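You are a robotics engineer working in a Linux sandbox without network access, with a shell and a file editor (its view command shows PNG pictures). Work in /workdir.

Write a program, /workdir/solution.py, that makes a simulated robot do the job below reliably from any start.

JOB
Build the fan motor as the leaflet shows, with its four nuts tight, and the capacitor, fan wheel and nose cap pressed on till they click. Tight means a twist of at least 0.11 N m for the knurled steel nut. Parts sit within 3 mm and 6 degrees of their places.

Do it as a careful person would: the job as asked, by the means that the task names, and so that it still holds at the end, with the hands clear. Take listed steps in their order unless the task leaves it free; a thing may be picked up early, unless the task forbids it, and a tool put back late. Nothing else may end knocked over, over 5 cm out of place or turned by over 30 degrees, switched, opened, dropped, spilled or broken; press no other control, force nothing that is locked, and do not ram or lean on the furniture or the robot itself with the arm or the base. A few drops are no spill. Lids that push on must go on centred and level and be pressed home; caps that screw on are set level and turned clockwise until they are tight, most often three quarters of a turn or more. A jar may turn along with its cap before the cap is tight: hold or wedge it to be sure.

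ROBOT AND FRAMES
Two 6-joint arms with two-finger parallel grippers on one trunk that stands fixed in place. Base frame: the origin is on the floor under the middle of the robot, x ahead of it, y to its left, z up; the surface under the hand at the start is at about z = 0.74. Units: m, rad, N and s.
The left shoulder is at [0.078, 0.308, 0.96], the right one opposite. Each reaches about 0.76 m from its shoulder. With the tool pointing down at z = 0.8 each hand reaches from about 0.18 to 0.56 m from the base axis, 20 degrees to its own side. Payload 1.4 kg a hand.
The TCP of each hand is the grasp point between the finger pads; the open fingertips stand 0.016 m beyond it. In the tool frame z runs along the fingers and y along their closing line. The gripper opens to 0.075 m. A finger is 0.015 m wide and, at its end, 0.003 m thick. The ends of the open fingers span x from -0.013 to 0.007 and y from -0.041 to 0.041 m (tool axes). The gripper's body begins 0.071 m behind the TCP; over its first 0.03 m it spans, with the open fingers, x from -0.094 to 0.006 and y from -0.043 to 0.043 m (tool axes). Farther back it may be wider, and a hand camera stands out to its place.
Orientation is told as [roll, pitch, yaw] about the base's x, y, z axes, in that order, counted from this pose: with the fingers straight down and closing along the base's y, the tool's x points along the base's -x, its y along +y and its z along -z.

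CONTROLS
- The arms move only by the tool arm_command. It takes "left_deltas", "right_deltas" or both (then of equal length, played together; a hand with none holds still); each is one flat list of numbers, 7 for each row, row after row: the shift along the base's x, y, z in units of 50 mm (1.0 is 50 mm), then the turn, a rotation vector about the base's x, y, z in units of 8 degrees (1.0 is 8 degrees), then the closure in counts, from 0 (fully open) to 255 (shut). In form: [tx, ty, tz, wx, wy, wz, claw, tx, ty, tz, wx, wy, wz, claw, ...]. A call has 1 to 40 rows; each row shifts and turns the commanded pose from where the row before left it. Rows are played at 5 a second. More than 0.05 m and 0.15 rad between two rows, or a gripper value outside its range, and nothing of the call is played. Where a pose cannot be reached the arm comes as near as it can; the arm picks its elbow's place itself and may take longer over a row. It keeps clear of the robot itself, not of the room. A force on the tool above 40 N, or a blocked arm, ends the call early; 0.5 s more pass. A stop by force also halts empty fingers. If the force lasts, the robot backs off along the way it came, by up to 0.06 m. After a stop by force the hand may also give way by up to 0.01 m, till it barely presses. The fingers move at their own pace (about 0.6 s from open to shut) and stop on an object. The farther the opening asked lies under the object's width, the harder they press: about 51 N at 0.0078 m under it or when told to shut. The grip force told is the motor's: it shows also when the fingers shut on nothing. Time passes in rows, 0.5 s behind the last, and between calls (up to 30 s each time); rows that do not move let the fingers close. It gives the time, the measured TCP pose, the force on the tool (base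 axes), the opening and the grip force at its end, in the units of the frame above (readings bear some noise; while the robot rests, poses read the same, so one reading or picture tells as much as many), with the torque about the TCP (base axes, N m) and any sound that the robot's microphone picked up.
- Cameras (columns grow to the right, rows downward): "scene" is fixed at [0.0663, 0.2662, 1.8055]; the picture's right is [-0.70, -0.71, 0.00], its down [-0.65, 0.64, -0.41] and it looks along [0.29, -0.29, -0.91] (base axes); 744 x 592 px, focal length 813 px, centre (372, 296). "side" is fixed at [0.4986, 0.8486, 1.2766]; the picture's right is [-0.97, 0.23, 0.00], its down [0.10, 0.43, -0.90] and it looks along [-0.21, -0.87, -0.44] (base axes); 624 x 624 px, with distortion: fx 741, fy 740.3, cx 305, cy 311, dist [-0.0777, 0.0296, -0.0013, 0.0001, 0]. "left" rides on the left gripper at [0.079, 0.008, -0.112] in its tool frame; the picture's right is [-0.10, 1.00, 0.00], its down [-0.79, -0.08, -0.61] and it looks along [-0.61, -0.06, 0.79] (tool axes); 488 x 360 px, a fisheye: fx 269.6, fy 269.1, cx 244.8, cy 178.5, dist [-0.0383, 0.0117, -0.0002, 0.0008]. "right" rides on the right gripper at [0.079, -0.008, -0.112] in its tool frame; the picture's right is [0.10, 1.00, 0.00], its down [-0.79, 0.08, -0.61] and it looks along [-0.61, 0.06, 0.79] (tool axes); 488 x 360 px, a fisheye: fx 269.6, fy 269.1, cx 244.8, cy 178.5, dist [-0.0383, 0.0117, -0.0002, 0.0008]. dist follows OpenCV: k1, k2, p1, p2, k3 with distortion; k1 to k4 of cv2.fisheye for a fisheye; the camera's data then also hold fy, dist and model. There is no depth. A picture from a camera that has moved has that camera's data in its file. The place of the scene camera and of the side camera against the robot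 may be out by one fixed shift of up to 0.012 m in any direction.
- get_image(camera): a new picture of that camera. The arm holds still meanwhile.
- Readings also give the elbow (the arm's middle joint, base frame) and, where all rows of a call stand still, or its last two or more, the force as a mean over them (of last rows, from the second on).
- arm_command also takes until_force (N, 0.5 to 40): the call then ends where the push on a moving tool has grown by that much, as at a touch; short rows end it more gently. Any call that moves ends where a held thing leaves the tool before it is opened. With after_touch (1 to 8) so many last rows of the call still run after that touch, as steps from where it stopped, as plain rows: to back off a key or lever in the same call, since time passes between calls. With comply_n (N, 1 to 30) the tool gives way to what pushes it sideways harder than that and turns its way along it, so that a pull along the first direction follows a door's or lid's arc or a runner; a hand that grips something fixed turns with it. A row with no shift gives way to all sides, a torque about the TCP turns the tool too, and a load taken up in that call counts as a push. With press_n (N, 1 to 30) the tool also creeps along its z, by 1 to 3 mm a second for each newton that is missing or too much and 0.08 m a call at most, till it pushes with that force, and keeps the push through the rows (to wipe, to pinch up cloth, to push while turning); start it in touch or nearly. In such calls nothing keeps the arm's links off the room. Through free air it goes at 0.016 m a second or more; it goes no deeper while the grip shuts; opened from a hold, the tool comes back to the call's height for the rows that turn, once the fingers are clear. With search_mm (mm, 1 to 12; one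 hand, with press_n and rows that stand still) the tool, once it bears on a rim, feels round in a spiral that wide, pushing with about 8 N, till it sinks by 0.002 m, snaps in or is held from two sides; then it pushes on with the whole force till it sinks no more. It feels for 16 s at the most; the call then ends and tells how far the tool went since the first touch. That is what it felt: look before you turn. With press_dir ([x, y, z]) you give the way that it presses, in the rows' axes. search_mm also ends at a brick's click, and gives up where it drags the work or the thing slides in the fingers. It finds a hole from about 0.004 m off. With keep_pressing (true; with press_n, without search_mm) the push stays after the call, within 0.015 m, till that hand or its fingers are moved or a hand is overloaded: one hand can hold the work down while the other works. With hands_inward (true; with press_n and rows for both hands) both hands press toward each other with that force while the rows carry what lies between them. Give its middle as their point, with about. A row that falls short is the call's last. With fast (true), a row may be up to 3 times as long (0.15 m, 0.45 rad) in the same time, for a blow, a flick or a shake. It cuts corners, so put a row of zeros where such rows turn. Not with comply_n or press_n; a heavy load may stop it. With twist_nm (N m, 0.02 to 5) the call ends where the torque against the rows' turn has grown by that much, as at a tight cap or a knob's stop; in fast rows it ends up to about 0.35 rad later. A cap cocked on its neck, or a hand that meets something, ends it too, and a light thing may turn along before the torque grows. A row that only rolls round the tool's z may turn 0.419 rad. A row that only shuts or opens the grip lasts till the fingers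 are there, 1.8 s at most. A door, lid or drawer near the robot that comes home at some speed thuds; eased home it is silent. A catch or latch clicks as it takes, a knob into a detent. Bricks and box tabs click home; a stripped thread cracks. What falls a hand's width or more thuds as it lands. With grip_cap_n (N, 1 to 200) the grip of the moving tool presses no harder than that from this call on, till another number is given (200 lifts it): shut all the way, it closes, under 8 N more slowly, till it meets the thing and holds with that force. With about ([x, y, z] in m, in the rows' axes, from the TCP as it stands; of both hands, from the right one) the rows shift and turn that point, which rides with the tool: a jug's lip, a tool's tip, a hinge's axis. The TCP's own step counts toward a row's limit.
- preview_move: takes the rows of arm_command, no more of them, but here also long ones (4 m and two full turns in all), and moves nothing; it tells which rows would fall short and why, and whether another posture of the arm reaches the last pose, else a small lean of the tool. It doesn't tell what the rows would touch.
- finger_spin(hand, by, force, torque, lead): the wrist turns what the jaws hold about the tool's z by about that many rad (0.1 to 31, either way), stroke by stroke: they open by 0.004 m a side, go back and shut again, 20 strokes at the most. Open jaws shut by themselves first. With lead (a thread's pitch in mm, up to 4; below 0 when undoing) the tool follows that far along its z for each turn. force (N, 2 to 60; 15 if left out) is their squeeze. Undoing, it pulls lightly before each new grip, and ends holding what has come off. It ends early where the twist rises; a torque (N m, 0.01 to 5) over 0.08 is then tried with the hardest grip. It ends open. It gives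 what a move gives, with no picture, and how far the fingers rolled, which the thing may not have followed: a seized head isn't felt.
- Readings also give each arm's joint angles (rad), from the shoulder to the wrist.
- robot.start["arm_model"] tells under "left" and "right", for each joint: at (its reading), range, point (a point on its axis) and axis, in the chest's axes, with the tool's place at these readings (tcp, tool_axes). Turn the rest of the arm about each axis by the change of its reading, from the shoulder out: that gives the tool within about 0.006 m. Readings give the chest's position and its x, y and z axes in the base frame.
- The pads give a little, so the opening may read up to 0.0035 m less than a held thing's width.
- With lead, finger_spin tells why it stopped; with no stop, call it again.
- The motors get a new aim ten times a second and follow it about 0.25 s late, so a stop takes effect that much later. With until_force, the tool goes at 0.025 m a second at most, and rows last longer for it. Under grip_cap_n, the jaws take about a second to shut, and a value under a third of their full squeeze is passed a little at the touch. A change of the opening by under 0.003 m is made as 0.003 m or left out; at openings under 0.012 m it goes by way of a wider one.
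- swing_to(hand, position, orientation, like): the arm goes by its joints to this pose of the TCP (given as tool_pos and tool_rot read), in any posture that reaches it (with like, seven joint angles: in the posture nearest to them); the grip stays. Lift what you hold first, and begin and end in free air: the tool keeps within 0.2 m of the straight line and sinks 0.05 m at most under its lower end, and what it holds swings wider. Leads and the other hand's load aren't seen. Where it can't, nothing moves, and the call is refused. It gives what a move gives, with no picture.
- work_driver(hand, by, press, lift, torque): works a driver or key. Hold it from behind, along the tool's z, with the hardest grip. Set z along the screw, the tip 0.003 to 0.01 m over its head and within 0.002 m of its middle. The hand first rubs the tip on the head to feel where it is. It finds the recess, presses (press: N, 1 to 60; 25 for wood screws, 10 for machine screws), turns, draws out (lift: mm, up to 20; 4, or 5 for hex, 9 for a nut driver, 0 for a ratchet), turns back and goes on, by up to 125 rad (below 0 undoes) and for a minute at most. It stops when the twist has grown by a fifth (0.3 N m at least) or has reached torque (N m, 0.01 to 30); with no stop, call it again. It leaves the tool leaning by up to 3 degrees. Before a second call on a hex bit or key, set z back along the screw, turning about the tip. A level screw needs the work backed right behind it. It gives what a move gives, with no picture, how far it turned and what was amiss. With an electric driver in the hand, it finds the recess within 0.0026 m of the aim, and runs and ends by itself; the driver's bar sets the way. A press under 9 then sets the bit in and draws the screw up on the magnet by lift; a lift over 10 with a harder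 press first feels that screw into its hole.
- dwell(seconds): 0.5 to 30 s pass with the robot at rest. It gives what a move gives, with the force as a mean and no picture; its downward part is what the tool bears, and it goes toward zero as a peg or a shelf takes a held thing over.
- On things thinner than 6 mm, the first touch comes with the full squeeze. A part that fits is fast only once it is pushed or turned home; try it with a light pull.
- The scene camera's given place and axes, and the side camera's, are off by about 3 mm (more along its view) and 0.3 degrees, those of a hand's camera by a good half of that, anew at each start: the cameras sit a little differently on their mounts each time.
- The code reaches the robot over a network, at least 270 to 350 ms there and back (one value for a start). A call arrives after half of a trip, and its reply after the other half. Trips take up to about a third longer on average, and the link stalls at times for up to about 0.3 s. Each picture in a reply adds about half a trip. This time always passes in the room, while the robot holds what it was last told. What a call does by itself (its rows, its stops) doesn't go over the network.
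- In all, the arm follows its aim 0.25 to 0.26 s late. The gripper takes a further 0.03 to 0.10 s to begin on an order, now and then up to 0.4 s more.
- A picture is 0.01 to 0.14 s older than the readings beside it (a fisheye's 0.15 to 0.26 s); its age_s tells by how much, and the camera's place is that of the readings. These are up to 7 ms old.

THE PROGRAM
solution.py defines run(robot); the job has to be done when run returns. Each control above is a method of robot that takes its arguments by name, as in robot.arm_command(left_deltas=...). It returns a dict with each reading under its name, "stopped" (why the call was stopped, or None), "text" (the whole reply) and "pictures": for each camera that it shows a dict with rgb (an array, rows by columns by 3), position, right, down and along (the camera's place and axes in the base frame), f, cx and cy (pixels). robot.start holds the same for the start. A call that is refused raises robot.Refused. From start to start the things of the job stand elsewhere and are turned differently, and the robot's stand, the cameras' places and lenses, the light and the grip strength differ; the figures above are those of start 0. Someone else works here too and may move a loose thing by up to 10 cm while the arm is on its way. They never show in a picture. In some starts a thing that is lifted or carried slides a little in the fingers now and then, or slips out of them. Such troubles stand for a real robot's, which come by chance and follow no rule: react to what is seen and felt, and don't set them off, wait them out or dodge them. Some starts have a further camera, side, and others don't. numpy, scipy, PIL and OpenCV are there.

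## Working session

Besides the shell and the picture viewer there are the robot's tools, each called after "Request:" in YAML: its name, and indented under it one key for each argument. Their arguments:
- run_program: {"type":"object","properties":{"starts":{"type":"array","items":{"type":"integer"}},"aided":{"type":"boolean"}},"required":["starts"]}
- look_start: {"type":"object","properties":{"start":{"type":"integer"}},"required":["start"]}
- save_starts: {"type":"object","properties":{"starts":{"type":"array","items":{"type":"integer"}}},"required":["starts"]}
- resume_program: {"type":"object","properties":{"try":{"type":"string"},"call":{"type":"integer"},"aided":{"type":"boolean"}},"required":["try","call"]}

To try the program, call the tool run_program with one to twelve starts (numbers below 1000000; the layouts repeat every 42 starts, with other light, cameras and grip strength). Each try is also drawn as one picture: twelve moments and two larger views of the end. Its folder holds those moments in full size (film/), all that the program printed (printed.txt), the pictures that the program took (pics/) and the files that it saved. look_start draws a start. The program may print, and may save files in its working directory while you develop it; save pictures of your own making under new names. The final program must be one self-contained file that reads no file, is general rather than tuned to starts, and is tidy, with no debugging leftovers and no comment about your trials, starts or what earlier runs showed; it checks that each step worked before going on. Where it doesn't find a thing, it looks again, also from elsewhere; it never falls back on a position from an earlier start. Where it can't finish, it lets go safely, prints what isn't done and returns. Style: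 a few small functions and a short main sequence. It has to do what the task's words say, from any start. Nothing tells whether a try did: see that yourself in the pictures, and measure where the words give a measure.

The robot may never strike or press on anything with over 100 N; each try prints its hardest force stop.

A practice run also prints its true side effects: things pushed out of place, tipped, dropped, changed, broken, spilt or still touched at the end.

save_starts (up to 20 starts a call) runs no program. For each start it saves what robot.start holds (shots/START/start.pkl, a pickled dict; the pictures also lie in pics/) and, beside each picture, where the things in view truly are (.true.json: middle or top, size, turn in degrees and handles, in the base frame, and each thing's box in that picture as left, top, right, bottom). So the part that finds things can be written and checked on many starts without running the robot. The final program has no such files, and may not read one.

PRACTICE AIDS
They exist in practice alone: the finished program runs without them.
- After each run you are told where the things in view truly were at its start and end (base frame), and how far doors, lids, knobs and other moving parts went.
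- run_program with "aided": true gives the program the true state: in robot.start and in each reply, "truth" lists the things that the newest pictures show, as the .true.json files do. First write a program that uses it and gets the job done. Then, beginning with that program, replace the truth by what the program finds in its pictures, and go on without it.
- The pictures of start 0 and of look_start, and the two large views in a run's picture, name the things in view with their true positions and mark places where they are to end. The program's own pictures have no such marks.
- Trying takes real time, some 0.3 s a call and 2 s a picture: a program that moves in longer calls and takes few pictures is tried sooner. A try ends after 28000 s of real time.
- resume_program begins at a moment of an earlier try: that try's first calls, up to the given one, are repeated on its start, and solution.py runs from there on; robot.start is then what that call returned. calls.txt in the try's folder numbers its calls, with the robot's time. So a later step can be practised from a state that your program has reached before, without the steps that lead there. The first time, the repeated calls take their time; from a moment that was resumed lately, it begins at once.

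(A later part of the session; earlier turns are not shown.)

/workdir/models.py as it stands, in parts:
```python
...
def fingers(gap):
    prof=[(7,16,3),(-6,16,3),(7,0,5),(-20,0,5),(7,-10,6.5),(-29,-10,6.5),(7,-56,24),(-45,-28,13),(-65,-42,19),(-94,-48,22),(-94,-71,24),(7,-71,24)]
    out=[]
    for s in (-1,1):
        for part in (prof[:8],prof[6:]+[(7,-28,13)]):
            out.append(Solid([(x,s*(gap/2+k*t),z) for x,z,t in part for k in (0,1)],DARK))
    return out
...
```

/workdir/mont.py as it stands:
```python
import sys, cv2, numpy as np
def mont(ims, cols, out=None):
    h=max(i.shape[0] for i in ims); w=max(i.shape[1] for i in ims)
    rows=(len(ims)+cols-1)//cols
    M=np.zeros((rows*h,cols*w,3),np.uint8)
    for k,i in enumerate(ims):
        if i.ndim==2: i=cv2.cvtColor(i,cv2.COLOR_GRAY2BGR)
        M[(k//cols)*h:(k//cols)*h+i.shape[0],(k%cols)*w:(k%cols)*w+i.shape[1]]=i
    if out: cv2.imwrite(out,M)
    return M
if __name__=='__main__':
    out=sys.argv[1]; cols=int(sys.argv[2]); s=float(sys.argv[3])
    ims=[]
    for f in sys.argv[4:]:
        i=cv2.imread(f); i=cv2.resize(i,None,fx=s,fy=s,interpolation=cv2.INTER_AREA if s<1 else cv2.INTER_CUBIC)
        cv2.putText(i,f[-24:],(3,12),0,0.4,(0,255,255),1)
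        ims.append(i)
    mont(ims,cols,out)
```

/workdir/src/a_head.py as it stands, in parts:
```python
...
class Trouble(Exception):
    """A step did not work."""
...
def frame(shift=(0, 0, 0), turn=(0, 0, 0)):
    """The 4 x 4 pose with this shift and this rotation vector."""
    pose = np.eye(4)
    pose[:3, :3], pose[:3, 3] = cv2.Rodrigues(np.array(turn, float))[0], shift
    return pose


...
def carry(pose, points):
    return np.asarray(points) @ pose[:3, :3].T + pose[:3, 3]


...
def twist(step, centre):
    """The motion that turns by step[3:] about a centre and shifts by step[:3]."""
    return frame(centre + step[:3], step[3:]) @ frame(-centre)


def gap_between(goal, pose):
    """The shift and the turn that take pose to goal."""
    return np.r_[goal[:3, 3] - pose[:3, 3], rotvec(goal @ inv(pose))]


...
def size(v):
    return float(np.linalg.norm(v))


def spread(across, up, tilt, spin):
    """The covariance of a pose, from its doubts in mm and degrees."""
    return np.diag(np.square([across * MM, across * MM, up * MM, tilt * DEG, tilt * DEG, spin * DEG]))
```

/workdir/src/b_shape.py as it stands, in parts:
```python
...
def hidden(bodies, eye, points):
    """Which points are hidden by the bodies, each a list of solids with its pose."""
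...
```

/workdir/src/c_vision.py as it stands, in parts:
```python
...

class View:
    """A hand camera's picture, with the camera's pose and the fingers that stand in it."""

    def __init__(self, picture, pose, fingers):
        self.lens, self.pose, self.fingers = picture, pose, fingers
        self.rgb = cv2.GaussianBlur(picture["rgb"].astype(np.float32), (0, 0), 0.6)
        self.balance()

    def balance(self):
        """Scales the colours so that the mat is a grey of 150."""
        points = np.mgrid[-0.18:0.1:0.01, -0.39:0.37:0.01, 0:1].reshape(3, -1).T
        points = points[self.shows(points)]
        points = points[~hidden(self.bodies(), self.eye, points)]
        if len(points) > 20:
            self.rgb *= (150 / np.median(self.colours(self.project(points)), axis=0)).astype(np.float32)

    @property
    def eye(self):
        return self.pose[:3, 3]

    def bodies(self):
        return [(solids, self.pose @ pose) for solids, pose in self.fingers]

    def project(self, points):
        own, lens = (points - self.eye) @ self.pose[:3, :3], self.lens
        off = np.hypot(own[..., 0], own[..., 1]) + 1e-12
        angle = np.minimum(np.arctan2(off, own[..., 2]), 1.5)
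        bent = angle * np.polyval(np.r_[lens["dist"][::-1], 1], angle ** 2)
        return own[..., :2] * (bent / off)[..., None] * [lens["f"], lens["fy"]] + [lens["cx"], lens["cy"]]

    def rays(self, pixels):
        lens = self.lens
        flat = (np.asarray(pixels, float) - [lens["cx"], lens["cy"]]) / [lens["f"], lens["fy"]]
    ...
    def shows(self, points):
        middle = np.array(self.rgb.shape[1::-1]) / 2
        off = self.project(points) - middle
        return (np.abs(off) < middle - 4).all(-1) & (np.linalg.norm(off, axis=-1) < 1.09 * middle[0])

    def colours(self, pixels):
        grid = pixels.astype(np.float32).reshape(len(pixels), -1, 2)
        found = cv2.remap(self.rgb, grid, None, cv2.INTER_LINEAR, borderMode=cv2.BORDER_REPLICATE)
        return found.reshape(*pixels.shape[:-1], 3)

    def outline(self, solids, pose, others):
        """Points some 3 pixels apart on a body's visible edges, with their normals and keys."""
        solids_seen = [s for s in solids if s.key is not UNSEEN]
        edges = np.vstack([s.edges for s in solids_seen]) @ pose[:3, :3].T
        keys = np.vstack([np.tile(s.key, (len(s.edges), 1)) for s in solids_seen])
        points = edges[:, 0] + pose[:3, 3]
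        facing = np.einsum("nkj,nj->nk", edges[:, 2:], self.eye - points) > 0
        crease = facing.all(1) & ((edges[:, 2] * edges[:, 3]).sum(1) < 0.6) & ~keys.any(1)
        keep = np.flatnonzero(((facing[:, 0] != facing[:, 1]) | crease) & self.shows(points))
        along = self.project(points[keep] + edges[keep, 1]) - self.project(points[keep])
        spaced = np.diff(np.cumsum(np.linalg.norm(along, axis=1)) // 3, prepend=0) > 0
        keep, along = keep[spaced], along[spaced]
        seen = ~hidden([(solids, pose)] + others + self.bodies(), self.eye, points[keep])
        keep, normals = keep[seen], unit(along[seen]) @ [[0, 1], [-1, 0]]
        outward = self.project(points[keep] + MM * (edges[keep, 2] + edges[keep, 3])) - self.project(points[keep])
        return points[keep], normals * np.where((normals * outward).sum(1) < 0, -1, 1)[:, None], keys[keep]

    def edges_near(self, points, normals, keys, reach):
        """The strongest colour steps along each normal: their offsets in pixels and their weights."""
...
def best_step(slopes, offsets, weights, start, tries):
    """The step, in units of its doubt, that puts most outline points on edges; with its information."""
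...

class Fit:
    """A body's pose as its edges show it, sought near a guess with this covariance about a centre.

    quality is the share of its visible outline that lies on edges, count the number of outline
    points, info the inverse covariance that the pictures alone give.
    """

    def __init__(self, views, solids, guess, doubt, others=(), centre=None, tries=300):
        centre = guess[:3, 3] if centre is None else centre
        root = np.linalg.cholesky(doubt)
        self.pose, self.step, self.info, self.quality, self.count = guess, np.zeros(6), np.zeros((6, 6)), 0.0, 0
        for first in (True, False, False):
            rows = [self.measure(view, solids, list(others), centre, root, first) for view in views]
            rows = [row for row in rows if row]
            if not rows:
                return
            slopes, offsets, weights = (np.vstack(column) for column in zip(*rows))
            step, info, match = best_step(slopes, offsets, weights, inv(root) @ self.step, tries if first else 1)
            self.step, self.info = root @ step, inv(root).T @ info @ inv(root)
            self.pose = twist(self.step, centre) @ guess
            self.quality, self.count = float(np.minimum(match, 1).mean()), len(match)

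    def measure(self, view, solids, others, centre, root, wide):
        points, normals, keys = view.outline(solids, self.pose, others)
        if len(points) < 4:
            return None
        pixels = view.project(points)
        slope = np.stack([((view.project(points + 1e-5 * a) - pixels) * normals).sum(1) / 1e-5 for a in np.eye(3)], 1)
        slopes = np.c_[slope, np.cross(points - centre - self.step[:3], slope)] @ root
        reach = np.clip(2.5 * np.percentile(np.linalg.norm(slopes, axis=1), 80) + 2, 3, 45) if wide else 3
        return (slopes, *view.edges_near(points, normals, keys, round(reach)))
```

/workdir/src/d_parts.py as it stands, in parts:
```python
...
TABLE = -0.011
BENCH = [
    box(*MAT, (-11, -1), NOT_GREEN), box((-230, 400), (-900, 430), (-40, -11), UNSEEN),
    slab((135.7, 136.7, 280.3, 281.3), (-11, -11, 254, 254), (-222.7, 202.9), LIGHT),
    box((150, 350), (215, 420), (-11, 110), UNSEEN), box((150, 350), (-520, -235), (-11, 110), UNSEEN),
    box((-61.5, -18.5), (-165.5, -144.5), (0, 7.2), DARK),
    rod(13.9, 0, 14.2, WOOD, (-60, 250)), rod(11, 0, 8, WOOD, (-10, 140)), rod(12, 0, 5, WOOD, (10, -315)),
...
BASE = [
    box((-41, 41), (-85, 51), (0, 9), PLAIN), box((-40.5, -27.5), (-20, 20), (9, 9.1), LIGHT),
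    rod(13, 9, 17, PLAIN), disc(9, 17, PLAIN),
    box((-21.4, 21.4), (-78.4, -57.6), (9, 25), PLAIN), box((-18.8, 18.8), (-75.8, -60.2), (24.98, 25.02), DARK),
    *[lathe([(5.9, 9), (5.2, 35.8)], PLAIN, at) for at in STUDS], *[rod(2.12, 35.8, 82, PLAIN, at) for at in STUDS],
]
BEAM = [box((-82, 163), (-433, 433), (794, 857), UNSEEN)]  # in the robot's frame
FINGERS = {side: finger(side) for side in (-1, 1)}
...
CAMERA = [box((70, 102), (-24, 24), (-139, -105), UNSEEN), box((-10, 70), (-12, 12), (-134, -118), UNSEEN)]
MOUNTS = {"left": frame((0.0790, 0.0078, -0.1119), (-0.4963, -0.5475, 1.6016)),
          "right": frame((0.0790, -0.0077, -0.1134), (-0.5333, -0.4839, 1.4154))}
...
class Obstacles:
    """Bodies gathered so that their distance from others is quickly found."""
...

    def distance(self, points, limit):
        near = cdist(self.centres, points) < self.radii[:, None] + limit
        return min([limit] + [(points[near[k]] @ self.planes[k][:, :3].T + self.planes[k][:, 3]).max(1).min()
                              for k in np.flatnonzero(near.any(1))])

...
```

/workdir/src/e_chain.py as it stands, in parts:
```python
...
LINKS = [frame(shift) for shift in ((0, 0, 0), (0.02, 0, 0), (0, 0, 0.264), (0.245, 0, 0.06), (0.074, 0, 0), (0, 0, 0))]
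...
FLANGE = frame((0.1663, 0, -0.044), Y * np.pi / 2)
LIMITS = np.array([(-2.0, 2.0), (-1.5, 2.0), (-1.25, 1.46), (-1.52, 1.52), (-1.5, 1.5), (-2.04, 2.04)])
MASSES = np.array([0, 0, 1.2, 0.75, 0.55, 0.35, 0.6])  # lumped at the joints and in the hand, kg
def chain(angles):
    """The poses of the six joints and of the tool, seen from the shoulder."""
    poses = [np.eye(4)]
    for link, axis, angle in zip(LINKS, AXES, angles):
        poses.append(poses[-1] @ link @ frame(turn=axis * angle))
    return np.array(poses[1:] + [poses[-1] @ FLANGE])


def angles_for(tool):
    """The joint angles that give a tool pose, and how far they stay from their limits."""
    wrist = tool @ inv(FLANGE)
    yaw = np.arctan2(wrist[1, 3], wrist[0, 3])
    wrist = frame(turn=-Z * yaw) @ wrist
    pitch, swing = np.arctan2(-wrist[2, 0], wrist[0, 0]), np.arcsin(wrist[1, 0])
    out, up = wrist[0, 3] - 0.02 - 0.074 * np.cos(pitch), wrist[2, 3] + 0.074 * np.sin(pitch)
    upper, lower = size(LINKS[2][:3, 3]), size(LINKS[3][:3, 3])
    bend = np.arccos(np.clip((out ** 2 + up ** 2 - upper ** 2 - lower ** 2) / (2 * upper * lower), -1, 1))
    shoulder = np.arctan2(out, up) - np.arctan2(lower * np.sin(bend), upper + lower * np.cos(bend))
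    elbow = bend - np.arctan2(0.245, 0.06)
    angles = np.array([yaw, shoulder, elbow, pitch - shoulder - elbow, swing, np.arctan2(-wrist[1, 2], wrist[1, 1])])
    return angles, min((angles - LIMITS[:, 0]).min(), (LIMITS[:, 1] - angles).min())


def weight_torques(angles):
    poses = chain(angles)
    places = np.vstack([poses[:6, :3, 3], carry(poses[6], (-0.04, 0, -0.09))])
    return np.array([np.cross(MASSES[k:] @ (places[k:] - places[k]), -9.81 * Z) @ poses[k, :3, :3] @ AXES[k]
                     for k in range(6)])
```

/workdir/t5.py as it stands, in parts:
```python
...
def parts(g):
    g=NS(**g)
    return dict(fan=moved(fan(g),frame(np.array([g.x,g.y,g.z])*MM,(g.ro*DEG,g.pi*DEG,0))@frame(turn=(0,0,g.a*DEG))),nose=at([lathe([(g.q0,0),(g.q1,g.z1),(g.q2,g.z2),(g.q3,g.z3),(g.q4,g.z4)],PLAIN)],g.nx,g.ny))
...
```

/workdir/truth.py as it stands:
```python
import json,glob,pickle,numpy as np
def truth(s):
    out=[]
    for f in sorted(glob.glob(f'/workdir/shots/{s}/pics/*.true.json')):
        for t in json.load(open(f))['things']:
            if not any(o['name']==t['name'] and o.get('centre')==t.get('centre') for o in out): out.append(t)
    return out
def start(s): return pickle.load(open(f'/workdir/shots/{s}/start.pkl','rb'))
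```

```bash
cd /workdir && python3 - <<'EOF'
p='src/c_vision.py'; s=open(p).read()
a=s.index('    def outline(self'); b=s.index('        facing = ')
s=s[:a]+'''    def outline(self, bodies, others):
        """Points some 3 pixels apart on the visible edges of the bodies, with their normals and keys."""
        placed = [(s, pose) for solids, pose in bodies for s in solids if s.key is not UNSEEN]
        edges = np.vstack([s.edges @ pose[:3, :3].T + np.outer((1, 0, 0, 0), pose[:3, 3]) for s, pose in placed])
        keys = np.vstack([np.tile(s.key, (len(s.edges), 1)) for s, _ in placed])
        points = edges[:, 0]
'''+s[b:]
s=s.replace("hidden([(solids, pose)] + others + self.bodies(), self.eye, points[keep])","hidden(bodies + others + self.hand, self.eye, points[keep])")
a=s.index('class View'); b=s.index('    def project')
s=s[:a]+'''class View:
    """A hand camera's picture, with the camera's pose and the bodies that ride along with it."""

    def __init__(self, picture, pose, riders):
        self.lens, self.pose, self.riders = picture, pose, riders
        self.rgb = cv2.GaussianBlur(picture["rgb"].astype(np.float32), (0, 0), 0.6)
        self.balance()

    @property
    def eye(self):
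        return self.pose[:3, 3]

    @property
    def hand(self):
        return [(solids, self.pose @ pose) for solids, pose in self.riders]

    def balance(self):
        """Scales the colours so that the mat is a grey of 150."""
        points = np.mgrid[-0.18:0.1:0.01, -0.39:0.37:0.01, 0:1].reshape(3, -1).T
        points = points[self.shows(points)]
        points = points[~hidden(self.hand, self.eye, points)]
        if len(points) > 20:
            self.rgb *= (150 / (np.median(self.colours(self.project(points)), axis=0) + 1)).astype(np.float32)

'''+s[b:]
a=s.index('class Fit')
s=s[:a]+'''class Fit:
    """The motion that lays some bodies on their edges in the views; doubt is its covariance about a centre.

    quality is the share of their visible outline that lies on edges, count the number of outline
    points, info the inverse covariance that the pictures alone give.
    """

    def __init__(self, views, bodies, doubt, centre, others=(), tries=300):
        self.motion, self.step, self.info, self.quality, self.count = np.eye(4), np.zeros(6), np.zeros((6, 6)), 0.0, 0
        root = np.linalg.cholesky(doubt)
        for first in (True, False, False):
            moved = [(solids, self.motion @ pose) for solids, pose in bodies]
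            rows = [self.measure(view, view.outline(moved, list(others)), centre, root, first) for view in views]
            if not any(rows):
                return
            slopes, offsets, weights = (np.vstack(column) for column in zip(*filter(None, rows)))
            step, info, match = best_step(slopes, offsets, weights, inv(root) @ self.step, tries if first else 1)
            self.step, self.info = root @ step, inv(root).T @ info @ inv(root)
            self.motion = twist(self.step, centre)
            self.quality, self.count = float(np.minimum(match, 1).mean()), len(match)

    def measure(self, view, outline, centre, root, wide):
        points, normals, keys = outline
        if len(points) < 4:
            return None
        pixels = view.project(points)
        slope = np.stack([((view.project(points + 1e-5 * a) - pixels) * normals).sum(1) / 1e-5 for a in np.eye(3)], 1)
        slopes = np.c_[slope, np.cross(points - centre - self.step[:3], slope)] @ root
        reach = np.clip(2.5 * np.percentile(np.linalg.norm(slopes, axis=1), 80) + 2, 3, 45) if wide else 3
        return (slopes, *view.edges_near(points, normals, keys, round(reach)))


'''
open(p,'w').write(s)
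p='src/e_chain.py'; s=open(p).read()
a=s.index('def angles_for'); b=s.index('def weight_torques')
s=s[:a]+'''def angles_for(tools):
    """The joint angles that give these tool poses."""
    wrists = tools @ inv(FLANGE)
    yaw = np.arctan2(wrists[..., 1, 3], wrists[..., 0, 3])
    cos, sin = np.cos(yaw)[..., None], np.sin(yaw)[..., None]
    x, y, z = cos * wrists[..., 0, :] + sin * wrists[..., 1, :], cos * wrists[..., 1, :] - sin * wrists[..., 0, :], wrists[..., 2, :]
    pitch, swing = np.arctan2(-z[..., 0], x[..., 0]), np.arcsin(np.clip(y[..., 0], -1, 1))
    out, up = x[..., 3] - 0.02 - 0.074 * np.cos(pitch), z[..., 3] + 0.074 * np.sin(pitch)
    upper, lower = size(LINKS[2][:3, 3]), size(LINKS[3][:3, 3])
    bend = np.arccos(np.clip((out ** 2 + up ** 2 - upper ** 2 - lower ** 2) / (2 * upper * lower), -1, 1))
    shoulder = np.arctan2(out, up) - np.arctan2(lower * np.sin(bend), upper + lower * np.cos(bend))
    elbow = bend - np.arctan2(0.245, 0.06)
    return np.stack([yaw, shoulder, elbow, pitch - shoulder - elbow, swing, np.arctan2(-y[..., 2], y[..., 1])], -1)


def leeway(angles):
    """How far the joints stay from their limits."""
    return np.minimum(angles - LIMITS[:, 0], LIMITS[:, 1] - angles).min(-1)


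'''+s[b:]
s=s.replace("(-1.25, 1.46)","(-1.15, 1.46)")
open(p,'w').write(s)
p='src/d_parts.py'; s=open(p).read()
s=s.replace('''BEAM = [box((-82, 163), (-433, 433), (794, 857), UNSEEN)]  # in the robot's frame''','''TRUNK = [box((-82, 163), (-433, 433), (794, 857), UNSEEN), rod(45, 857, 1800, UNSEEN),  # in the robot's frame
         *[rod(55, 857, 1020, UNSEEN, (65, y)) for y in (-300, 300)]]''')
open(p,'w').write(s)
EOF
cat > src/f_arm.py <<'EOF'
# ---------------------------------------------------------------- an arm that learns its own errors

DOWN = np.diag([-1.0, 1.0, -1.0, 1.0])
WIDEST = 0.0752
ERRORS = np.array([
    (0.025, 0.025, 0.006, 0.015, 0.015, 0.02),  # the robot's stand against the bench
    (0.015, 0.015, 0.02, 0.045, 0.045, 0.035),  # the joints' zeros
    (1e-5, 0.001, 0.001, 0.008, 0.02, 1e-5),  # their give under the arm's weight, per N m
    (0.001, 0.001, 0.001, 0.003, 0.003, 0.003),  # the hand against the last joint
    (0.0025, 0.001, 0.0012, 0.002, 0.002, 0.002),  # play, which changes as the joints move
]).ravel()
PLAY = np.array([0.006, 0.05, 0.05, 0.08, 0.08, 0.08])  # the travel over which it changes


class Arm:
    """One arm. Readings and aims are in the robot's frame, tool poses in the bench frame."""

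    def __init__(self, robot, side):
        self.robot, self.side, self.mount = robot, side, MOUNTS[side]
        self.shoulder = frame((0.06, 0.3 if side == "left" else -0.3, 0.96))
        self.stand, self.errors, self.doubt = np.eye(4), np.zeros(30), np.diag(ERRORS ** 2)
        self.claw, self.part, self.hold, self.angles = 0, None, None, None
        self.read(robot.start)
        self.aim = self.reading

    def read(self, reply):
        self.reading = frame(reply[self.side + "_tool_pos"])
        self.reading[:3, :3] = Rotation.from_euler("xyz", reply[self.side + "_tool_rot"]).as_matrix() @ DOWN[:3, :3]
        self.opening, self.reply = reply[self.side + "_finger_gap"], reply
        angles = angles_for(inv(self.shoulder) @ self.reading)
        if self.angles is not None:
            self.forget(np.maximum(np.abs(angles - self.angles) - 0.001, 0) / PLAY)
        self.angles = angles

    def forget(self, share):
        """Makes the play in the joints uncertain again."""
        keep = np.r_[np.ones(24), np.exp(-share * np.ones(6))]
        self.errors = self.errors * keep
        self.doubt = self.doubt * np.outer(keep, keep) + np.diag((1 - keep ** 2) * ERRORS ** 2)

    def tool_at(self, angles, errors=None):
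        """Where the tool truly is at these readings of the joints."""
        stand, zero, give, flange, play = (self.errors if errors is None else errors).reshape(5, 6)
        bent = chain(angles + zero + play + give * weight_torques(angles))[6]
        return frame(stand[:3], stand[3:]) @ self.stand @ self.shoulder @ bent @ frame(flange[:3], flange[3:])

    def angles_to(self, tools, near=None):
        """The readings of the joints at which the tool truly has these poses."""
        stand, zero, give, flange, play = self.errors.reshape(5, 6)
        bent = angles_for(inv(self.footing @ self.shoulder) @ tools @ inv(frame(flange[:3], flange[3:])))
        return bent - zero - play - give * weight_torques(bent - zero if near is None else near)

    @property
    def footing(self):
        return frame(self.errors[:3], self.errors[3:6]) @ self.stand

    @property
    def tool(self):
        return self.tool_at(self.angles)

    def riders(self):
        """The bodies that move with the tool, in its frame."""
        return hand(self.opening) + ([(self.part.kind.solids, self.hold)] if self.part else [])

    def view(self, picture=None):
        picture = picture or self.robot.get_image(camera=self.side)["pictures"][self.side]
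        riders = [(solids, inv(self.mount) @ pose) for solids, pose in hand(self.opening)]
        return View(picture, self.tool @ self.mount, riders)

    def locate(self, view, bodies, others=(), tries=400):
        """Fits known bodies to the view; gives the fit and the errors of the arm that follow from it."""
        tool = self.tool
        slopes = np.array([gap_between(self.tool_at(self.angles, self.errors + 1e-5 * e), tool)
                           for e in np.eye(30)]).T * 1e5
        doubt = slopes @ self.doubt @ slopes.T
        fit = Fit([view], bodies, 2 * doubt + spread(0.5, 0.5, 0.15, 0.15), tool[:3, 3], others, tries)
        weight = np.linalg.solve(np.eye(6) + fit.info @ (doubt + spread(0.1, 0.1, 0.05, 0.05)), fit.info)
        seen = gap_between(inv(fit.motion) @ tool, tool)
        unbiased = np.linalg.solve(fit.info + np.eye(6), (fit.info + inv(2 * doubt + spread(0.5, 0.5, 0.15, 0.15))) @ seen)
        gain = self.doubt @ slopes.T @ weight
        return fit, (self.errors + gain @ unbiased, self.doubt - gain @ slopes @ self.doubt)

    def play(self, aims, **options):
        """Plays rows through these aims; tells whether the arm was stopped."""
        rows = []
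        for aim in aims:
            step = gap_between(aim, self.aim)
            rows.append([*step[:3] / 0.05, *step[3:] / (8 * DEG), self.claw])
            self.aim = aim
        for first in range(0, len(rows), 40):
            deltas = [float(value) for row in rows[first:first + 40] for value in row]
            self.read(self.robot.arm_command(**{self.side + "_deltas": deltas}, **options))
            miss = gap_between(self.aim, self.reading)
            if self.reply["stopped"]:
                self.aim = self.reading
                return True
        return False

    def aims_through(self, stops, pace):
        """Aims along a path through these joint angles, at a share of the top speed."""
        lead, aims, last = gap_between(self.aim, self.reading), [], self.angles
        for stop in stops:
            fine = [self.shoulder @ chain(last + (stop - last) * k / 8)[6] for k in range(9)]
            steps = np.array([gap_between(b, a) for a, b in zip(fine, fine[1:])]).reshape(8, 2, 3)
            count = max(1, int(np.ceil(8 * (np.linalg.norm(steps, axis=2) / (0.045 * pace, 0.135)).max())))
            aims += [self.shoulder @ chain(last + (stop - last) * (k + 1) / count)[6] for k in range(count)]
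            last = stop
        return [twist(lead, aim[:3, 3]) @ aim for aim in aims]

    def go(self, goal, pace=0.3, **options):
        """Moves the tool straight to a pose."""
        tool = self.tool
        step = gap_between(goal, tool)
        count = int(size(step[:3]) / 0.015 + size(step[3:]) / 0.1) + 1
        stops = [self.angles_to(twist(step * (k + 1) / count, tool[:3, 3]) @ tool) for k in range(count)]
        if leeway(np.array(stops)).min() < 0:
            raise Trouble("a place is out of reach")
        return self.play(self.aims_through(stops, pace), **options)

    def settle(self, goal, within=0.4 * MM, tries=5, **options):
        """Goes to a pose and works off what friction leaves over."""
        for _ in range(tries):
            if self.go(goal, **options):
                raise Trouble("the hand met something")
            miss = gap_between(goal, self.tool)
            if size(miss[:3]) < within and size(miss[3:]) < within / 0.06:
                return
        if size(miss[:3]) > 5 * MM:
            raise Trouble("the arm does not get there")

    def open_to(self, opening):
        self.claw = round(255 * float(np.clip(1 - opening / WIDEST, 0, 1)))


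EOF
cat > dev.py <<'EOF'
import glob, pickle, sys, time
from mont import mont
for f in sorted(glob.glob('/workdir/src/*.py')): exec(compile(open(f).read(),f,'exec'),globals())
exec(open('/workdir/devdraw.py').read())
EOF
cat > devdraw.py <<'EOF'
def draw(view,groups,s=2,crop=None,others=[],flip=True):
    im=cv2.resize(np.ascontiguousarray(view.lens['rgb'][...,::-1]),None,fx=s,fy=s,interpolation=cv2.INTER_CUBIC)
    for n,bodies in enumerate(groups):
        if not bodies: continue
        P,N,K=view.outline(bodies,others)
        for p in view.project(P): cv2.circle(im,(int(((p[0]+.5)*s-.5)*16),int(((p[1]+.5)*s-.5)*16)),12,[(255,0,255),(0,255,0),(255,255,0),(0,0,255)][n%4],-1,cv2.LINE_AA,4)
    if crop is not None:
        (u,v),w,h=view.project(np.array(crop[0])),crop[1],crop[2]
        u=int(np.clip(u,w,488-w)); v=int(np.clip(v,h,360-h)); im=im[int((v-h)*s):int((v+h)*s),int((u-w)*s):int((u+w)*s)]
    return np.ascontiguousarray(im[::-1,::-1]) if flip else im
def six(v): return np.r_[v[:3]/MM,v[3:]/DEG].round(1).tolist()
EOF
cat > t11.py <<'EOF'
from dev import *
from truth import truth,start
class R: pass
I=np.eye(4); FIX=[(BENCH,I),(BASE,I)]
for s in range(0,20):
    r=R(); r.start=start(s); felt=[t for t in truth(s) if 'felt' in t['name']][0]['centre']; B=np.array((felt[0]+.01,felt[1]-.14,.751)); out=[]; t=time.time()
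    for side in ('left','right'):
        a=Arm(r,side); res=[]
        for x,y in itertools.product((.38,.46,.54),(-.17,-.09,-.01)):
            a.stand=frame((-x,-y,-.751)); v=a.view(r.start['pictures'][side]); fit,(e,d)=a.locate(v,FIX)
            res.append((fit.quality,fit.count,(B-inv(frame(e[:3],e[3:6])@a.stand)[:3,3])/MM))
        res.sort(key=lambda k:-k[0]); out.append(' '.join('%.2f/%d'%k[:2] for k in res[:3])+str(res[0][2].round()))
    print(s,out,round(time.time()-t,1))
EOF
time python3 t11.py
```

```text
0 ['0.61/555 0.61/553 0.60/555[-4. -6. -1.]', '0.59/802 0.59/797 0.26/834[ 4. -2. -0.]'] 6.3
1 ['0.58/881 0.58/883 0.57/890[-1.  6.  0.]', '0.58/831 0.57/832 0.23/838[ 0.  1. -2.]'] 7.1
2 ['0.53/702 0.53/701 0.53/701[ 0. -9. -0.]', '0.53/691 0.53/686 0.52/685[ 7.  5. -0.]'] 7.2
3 ['0.52/535 0.52/538 0.30/649[ 5.  3. -1.]', '0.55/639 0.34/683 0.23/765[ 1. -2. -1.]'] 6.9
4 ['0.59/509 0.59/511 0.59/511[9. 2. 2.]', '0.51/625 0.51/626 0.51/626[ 7. -5.  1.]'] 5.9
5 ['0.54/361 0.54/360 0.53/364[4. 2. 0.]', '0.57/618 0.57/615 0.57/613[-11.  -6.  -1.]'] 6.6
6 ['0.62/820 0.61/816 0.36/804[ 5.  1. -0.]', '0.60/826 0.59/830 0.33/848[ 7. -4. -0.]'] 7.8
7 ['0.51/825 0.51/819 0.50/832[-14.   1.  -1.]', '0.61/817 0.60/809 0.32/816[ 2. 10. -3.]'] 7.7
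8 ['0.55/462 0.55/465 0.54/472[15. -5. -0.]', '0.57/649 0.57/645 0.56/647[14.  4. -1.]'] 7.3
9 ['0.52/500 0.52/499 0.20/334[ 4. -4.  0.]', '0.56/543 0.56/539 0.56/541[5. 2. 1.]'] 6.3
10 ['0.58/525 0.58/522 0.58/521[6. 6. 2.]', '0.55/493 0.54/493 0.54/495[11. -2.  0.]'] 5.9
11 ['0.51/443 0.50/443 0.50/442[-10.  -1.   3.]', '0.56/716 0.56/725 0.56/726[-15.  -1.  -1.]'] 5.7
12 ['0.58/489 0.57/492 0.57/489[16. 10.  1.]', '0.57/536 0.57/534 0.26/790[ 2. -1. -0.]'] 5.3
13 ['0.56/517 0.55/511 0.55/513[2. 7. 2.]', '0.59/636 0.59/630 0.53/636[-23.   4.  -0.]'] 5.7
14 ['0.58/510 0.58/507 0.58/512[8. 7. 2.]', '0.57/433 0.56/434 0.23/756[ 4.  7. -0.]'] 5.4
15 ['0.52/460 0.52/468 0.51/463[17.  2.  1.]', '0.59/661 0.59/659 0.59/656[14. 10.  0.]'] 5.5
16 ['0.59/876 0.58/881 0.31/870[ 9.  4. -1.]', '0.52/805 0.52/804 0.18/816[-14.  -2.  -2.]'] 5.9
17 ['0.54/471 0.53/474 0.26/512[ -0. -11.  -2.]', '0.55/674 0.54/672 0.54/673[-6. -4.  1.]'] 4.6
18 ['0.62/329 0.61/329 0.61/333[-7. -1.  0.]', '0.49/876 0.49/871 0.48/874[-5.  5.  0.]'] 4.5
19 ['0.57/594 0.57/596 0.35/614[ 1. -0.  0.]', '0.60/514 0.60/508 0.59/510[12. -2. -1.]'] 6.8
real	2m7.950s
user	2m30.323s
sys	0m7.612s
```

```bash
cd /workdir && python3 - <<'EOF'
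p='src/f_arm.py'; s=open(p).read()
a=s.index('        fit = Fit([view]'); b=s.index('    def play')
s=s[:a]+'''        wide = 2 * doubt + spread(0.5, 0.5, 0.15, 0.15)
        fit = Fit([view], bodies, wide, tool[:3, 3], others, tries)
        gain = self.doubt @ slopes.T @ inv(np.eye(6) + fit.info @ (doubt + spread(0.1, 0.1, 0.05, 0.05)))
        pull = (fit.info + inv(wide)) @ gap_between(inv(fit.motion) @ tool, tool)
        return fit, (self.errors + gain @ pull, self.doubt - gain @ fit.info @ slopes @ self.doubt)

'''+s[b:]
s=s.replace("            miss = gap_between(self.aim, self.reading)\n","")
open(p,'w').write(s)
p='src/d_parts.py'; s=open(p).read()
a=s.index('    def distance(self, points, limit)')
s=s[:a]+'''    def gaps(self, points):
        near = cdist(self.centres, points) < self.radii[:, None] + 0.02
        return [(points[near[k]] @ self.planes[k][:, :3].T + self.planes[k][:, 3]).max(1).min()
                for k in np.flatnonzero(near.any(1))]

    def gaps_to(self, other, pose):
        """The gaps, up to 2 cm, between these solids and the other ones, were those at this pose."""
        return np.minimum([0.02] + self.gaps(carry(pose, other.points)) + other.gaps(carry(inv(pose), self.points)), 0.02)


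'''
open(p,'w').write(s)
EOF
cat > src/g_cell.py <<'EOF'
# ---------------------------------------------------------------- the work place

def hand_poses(point, headings, leans):
    """Tool poses at a point, for all these headings and forward leans of the fingers."""
    return np.array([frame(point, Z * heading) @ frame(turn=-Y * lean) @ DOWN for heading in headings for lean in leans])


def raised(poses, height):
    return frame(Z * height) @ poses


def strain(arm, tools, lean=22 * DEG):
    """How awkward these tool poses are for the arm; infinite where it cannot take them."""
    angles = arm.angles_to(tools, near=arm.angles)
    room, tilt = leeway(angles), np.arccos(np.clip(-tools[..., 2, 2], -1, 1))
    cost = (np.maximum(0.3 - room, 0) / 0.15) ** 2 + ((tilt - lean) / (20 * DEG)) ** 2 + angles ** 2 @ (0.3, 0, 0, 0, 0.5, 0.2)
    return np.where(room > 0.04, cost, np.inf)


class Cell:
    """The robot at its bench, with all that is known about the parts."""

    def __init__(self, robot):
        self.robot, self.arms = robot, [Arm(robot, side) for side in MOUNTS]
        self.parts, self.motor = [], np.eye(4)

    def built(self):
        return [(BASE, self.motor)] + [(p.kind.solids, self.motor @ p.seat) for p in self.parts if p.seat is not None]

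    def loose(self):
        return [p for p in self.parts if p.seat is None and all(p is not arm.part for arm in self.arms)]

    def bodies(self, but=None):
        return [(BENCH, np.eye(4))] + self.built() + [p.body for p in self.loose() if p is not but]

    def obstacles(self, arm, but=None):
        other = self.other(arm)
        return Obstacles(self.bodies(but) + [(TRUNK, arm.footing)] + [(s, other.tool @ p) for s, p in other.riders()])

    def other(self, arm):
        return self.arms[arm is self.arms[0]]

    def find_bench(self):
        """Finds the bench in front of the robot, in the first pictures."""
        for arm in self.arms:
            found = []
            for x, y in itertools.product(np.arange(0.30, 0.65, 0.08), np.arange(-0.25, 0.1, 0.08)):
                arm.stand = frame((-x, -y, -0.74 + TABLE))
                fit, state = arm.locate(arm.view(self.robot.start["pictures"][arm.side]), self.bodies())
                found.append((fit.quality * min(fit.count, 300), arm.stand, state))
            _, arm.stand, (arm.errors, arm.doubt) = max(found, key=lambda f: f[0])

    def look(self, arm):
        """Takes a picture and learns from it where the hand is."""
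        view = arm.view()
        others = [p.body for p in self.loose()] + [(s, arm.tool @ p) for s, p in arm.riders()[3:]]
        fit, state = arm.locate(view, [(BENCH, np.eye(4))] + self.built(), others)
        if fit.quality > 0.3:
            arm.errors, arm.doubt = state
            view.pose = arm.tool @ arm.mount
        return view

    def travel(self, arm, goal):
        """Takes the hand to a pose, over all that is in the way."""
        self.park(self.other(arm))
        self.cross(arm, goal)

    def cross(self, arm, goal):
        start, world, riders = arm.tool, self.obstacles(arm), Obstacles(arm.riders())
        wanted = min(0.015, *(world.gaps_to(riders, pose).min() - MM for pose in (start, goal)))
        level = max(start[2, 3], goal[2, 3])
        if size(goal[:2, 3] - start[:2, 3]) > 0.06:
            tallest = max([0.04] + [carry(p.pose, p.kind.corners)[:, 2].max() for p in self.loose()])
            level = max(level, tallest + 0.025 + start[2, 3] - carry(start, riders.points)[:, 2].min())
        best = (-np.inf, None)
        for extra in np.arange(0, 0.2, 0.025):
            tops = [arm.angles_to(raised(pose, level + extra - pose[2, 3])) for pose in (start, goal)]
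            stops = [*np.clip(tops, LIMITS[:, 0] + 0.04, LIMITS[:, 1] - 0.04), arm.angles_to(goal)]
            way = np.vstack([np.linspace(a, b, 2 + int(size(b - a) / 0.06))[1:] for a, b in zip([arm.angles] + stops, stops)])
            best = max(best, (min(world.gaps_to(riders, arm.tool_at(q)).min() for q in way), stops), key=lambda b: b[0])
            if best[0] >= wanted:
                break
        if best[0] < min(wanted, 2 * MM):
            raise Trouble("there is no free way")
        if arm.play(arm.aims_through(best[1], 0.8)):
            raise Trouble("the hand met something on its way")

    def park(self, arm):
        side = np.sign(arm.shoulder[1, 3])
        goal = arm.footing @ hand_poses((0.27, side * 0.44, 1.0), [side * 0.5], [0.15])[0]
        if size(goal[:3, 3] - arm.tool[:3, 3]) > 0.03:
            self.cross(arm, goal)

    def look_at(self, point, arms=None, turn=0.0):
        """A view down on a point from a safe height; with turn, from one side."""
        tools = hand_poses(point, np.arange(-12, 12) * 15 * DEG, np.arange(-10, 45, 5) * DEG)
        sight = tools[:, :3, :3] @ (-0.31, 0, 0.95)
        eye = tools[:, :3, :3] @ (0.079, 0, -0.112)
        tools[:, :3, 3] += sight * (np.maximum(0.18 + eye[:, 2:], 0.1) - point[2]) / sight[:, 2:] - eye
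        best = (np.inf, None, None)
        for arm in arms or self.arms:
            world, riders = self.obstacles(arm), Obstacles(arm.riders() + [(CAMERA, np.eye(4))])
            cost = strain(arm, tools, 0) + (arm.angles_to(tools, arm.angles)[:, 5] - turn) ** 2
            for k in np.argsort(cost)[:40]:
                if cost[k] < best[0] and world.gaps_to(riders, tools[k]).min() > 0.019:
                    best = (cost[k], arm, tools[k])
        if best[1] is None:
            raise Trouble("no hand can look there")
        self.travel(*best[1:])
        return self.look(best[1])


EOF
python3 - <<'EOF'
p='/workdir/src/f_arm.py'; s=open(p).read()
s=s.replace('''        return hand(self.opening) + ([(self.part.kind.solids, self.hold)] if self.part else [])''','''        return hand(self.opening) + [(CAMERA, np.eye(4))] + self.load()

    def load(self):
        return [(self.part.kind.solids, self.hold)] if self.part else []''')
open(p,'w').write(s)
p='/workdir/src/g_cell.py'; s=open(p).read()
s=s.replace("arm.riders()[3:]","arm.load()").replace("Obstacles(arm.riders() + [(CAMERA, np.eye(4))])","Obstacles(arm.riders())")
open(p,'w').write(s)
EOF
cat > build.py <<'EOF'
import sys,glob
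s=''.join(open(f).read() for f in sorted(glob.glob('/workdir/src/*.py')))
for f in sys.argv[1:]: s+='\n'+open(f).read()
open('/workdir/solution.py','w').write(s.rstrip()+'\n'); compile(s,'solution.py','exec')
EOF
cat > x_survey.py <<'EOF'
import pickle,time
def run(robot):
    t=time.time(); cell=Cell(robot); cell.find_bench(); out=[]; print('bench',round(time.time()-t,1))
    loc=Arm.locate
    def locate(self,*a,**k):
        fit,st=loc(self,*a,**k); print(self.side,'q %.2f n %d'%(fit.quality,fit.count),six(fit.step),'lag',six(gap_between(self.aim,self.reading)),'z %.3f'%self.tool[2,3],'t',self.reply.get('time'),round(time.time()-t)); return fit,st
    Arm.locate=locate
    for x,y in [(-.15,.32),(.03,.32),(.03,.17),(-.15,.17),(-.15,.02),(.03,.02),(.03,-.13),(-.15,-.13),(-.15,-.28),(.03,-.28),(.03,-.43),(-.15,-.43)]:
        try:
            v=cell.look_at(np.array([x,y,0])); out.append((v.lens,v.pose,[p for _,p in v.riders]))
        except Trouble as e: print(x,y,e)
    pickle.dump((out,[(a.footing,a.errors) for a in cell.arms]),open('survey.pkl','wb'))
EOF
python3 build.py devdraw.py x_survey.py
```

```text
(no output)
```

Request:
run_program:
  starts: [30]

```text
start 30: the program ran to its end; ended at 62 s after 26 calls; force stops 0; side effects: none; picture: runs/008_start30/film.png
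truly, at the start (base frame, m): bronze bush middle [0.422, 0.089, 0.759], turned 103.0 degrees; oil felt ring middle [0.379, 0.08, 0.762], turned -90.0 degrees; wound motor core middle [0.434, 0.19, 0.769], turned -90.0 degrees; motor rotor middle [0.227, 0.124, 0.813], turned 95.0 degrees; red shaft collar middle [0.378, 0.026, 0.757], turned 163.0 degrees; black stud sleeve middle [0.437, 0.275, 0.76], turned -66.0 degrees; black stud sleeve middle [0.227, -0.024, 0.76], turned 7.0 degrees; black stud sleeve middle [0.279, 0.19, 0.76], turned 175.0 degrees; black stud sleeve middle [0.27, -0.005, 0.76], turned -27.0 degrees; bearing plate middle [0.449, -0.23, 0.769], turned -90.0 degrees; knurled steel nut middle [0.166, -0.093, 0.747], turned 26.0 degrees; knurled steel nut middle [0.168, -0.265, 0.747], turned -85.0 degrees; knurled steel nut middle [0.321, -0.501, 0.747], turned -122.0 degrees; knurled steel nut middle [0.239, -0.401, 0.758], turned -100.0 degrees; black run capacitor middle [0.349, -0.215, 0.769], turned -90.0 degrees; teal fan wheel middle [0.399, -0.377, 0.77], turned -90.0 degrees
truly, at the end (base frame, m): bronze bush middle [0.422, 0.089, 0.759], turned 103.0 degrees; oil felt ring middle [0.379, 0.08, 0.762], turned -90.0 degrees; wound motor core middle [0.434, 0.19, 0.769], turned -90.0 degrees; motor rotor middle [0.227, 0.124, 0.813], turned 95.0 degrees; red shaft collar middle [0.378, 0.026, 0.757], turned 163.0 degrees; black stud sleeve middle [0.437, 0.275, 0.76], turned -66.0 degrees; black stud sleeve middle [0.227, -0.024, 0.76], turned 7.0 degrees; black stud sleeve middle [0.279, 0.19, 0.76], turned 175.0 degrees; black stud sleeve middle [0.27, -0.005, 0.76], turned -27.0 degrees; bearing plate middle [0.449, -0.23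, 0.769], turned -90.0 degrees; knurled steel nut middle [0.166, -0.093, 0.747], turned 26.0 degrees; knurled steel nut middle [0.168, -0.265, 0.747], turned -85.0 degrees; knurled steel nut middle [0.321, -0.501, 0.747], turned -122.0 degrees; knurled steel nut middle [0.239, -0.401, 0.758], turned -100.0 degrees; black run capacitor middle [0.349, -0.215, 0.769], turned -90.0 degrees; teal fan wheel middle [0.399, -0.377, 0.77], turned -90.0 degrees
bench 13.5
left q 0.52 n 480 [-4.6, -1.5, -2.7, -0.1, 0.9, -0.3] lag [0.1, 0.3, -1.0, 0.1, -0.1, -0.3] z 0.181 t 19.4 23
left q 0.54 n 556 [0.9, 1.1, 2.1, -0.0, -0.4, 0.2] lag [-0.0, 0.3, -1.4, -0.1, -0.3, 0.3] z 0.180 t 22.5 25
left q 0.53 n 773 [0.2, -0.4, 0.4, 0.1, -0.0, 0.1] lag [0.9, 0.1, -1.2, -0.1, 0.3, -0.4] z 0.180 t 25.3 28
left q 0.53 n 690 [-1.1, 0.1, 0.2, -0.1, 0.2, -0.1] lag [0.2, -0.5, 1.9, -0.2, 0.1, 0.1] z 0.177 t 28.4 30
left q 0.51 n 599 [0.2, 0.3, 0.1, 0.1, -0.2, 0.0] lag [1.4, -0.5, 0.4, -0.1, -0.0, 0.3] z 0.182 t 31.3 33
right q 0.45 n 939 [4.3, -0.0, 2.9, 0.6, -0.6, 0.1] lag [1.0, -0.4, 1.9, -0.2, -0.3, 0.2] z 0.178 t 42.1 39
right q 0.54 n 942 [0.7, 1.0, -0.3, -0.0, 0.0, -0.1] lag [1.5, -0.6, 0.5, -0.3, -0.3, -0.3] z 0.182 t 45.3 42
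right q 0.55 n 815 [0.0, -2.8, -1.2, -0.2, 0.2, -0.0] lag [-0.1, 0.2, 0.9, 0.1, -0.2, -0.1] z 0.180 t 48.5 45
right q 0.55 n 730 [0.0, -0.5, 1.0, -0.1, 0.0, 0.1] lag [0.5, 0.8, -0.3, 0.2, 0.3, 0.1] z 0.181 t 51.9 48
right q 0.51 n 825 [-0.4, 0.0, 0.6, -0.0, 0.0, 0.1] lag [1.0, 1.5, -0.9, 0.1, -0.0, 0.2] z 0.181 t 55.1 50
right q 0.55 n 226 [1.6, -1.4, -3.3, 0.1, 0.4, -0.4] lag [-1.4, 0.7, 0.1, -0.0, 0.2, -0.2] z 0.179 t 57.9 52
right q 0.46 n 206 [0.6, -1.0, 0.8, -0.1, -0.1, -0.1] lag [-0.4, 2.0, -0.6, -0.3, -0.0, 0.0] z 0.180 t 60.9 55
```

```bash
cd /workdir && sed -i 's/^    Arm.locate=locate$//; s/; print(.bench.,round(time.time()-t,1))//' x_survey.py && python3 build.py devdraw.py x_survey.py
```

```text
(no output)
```

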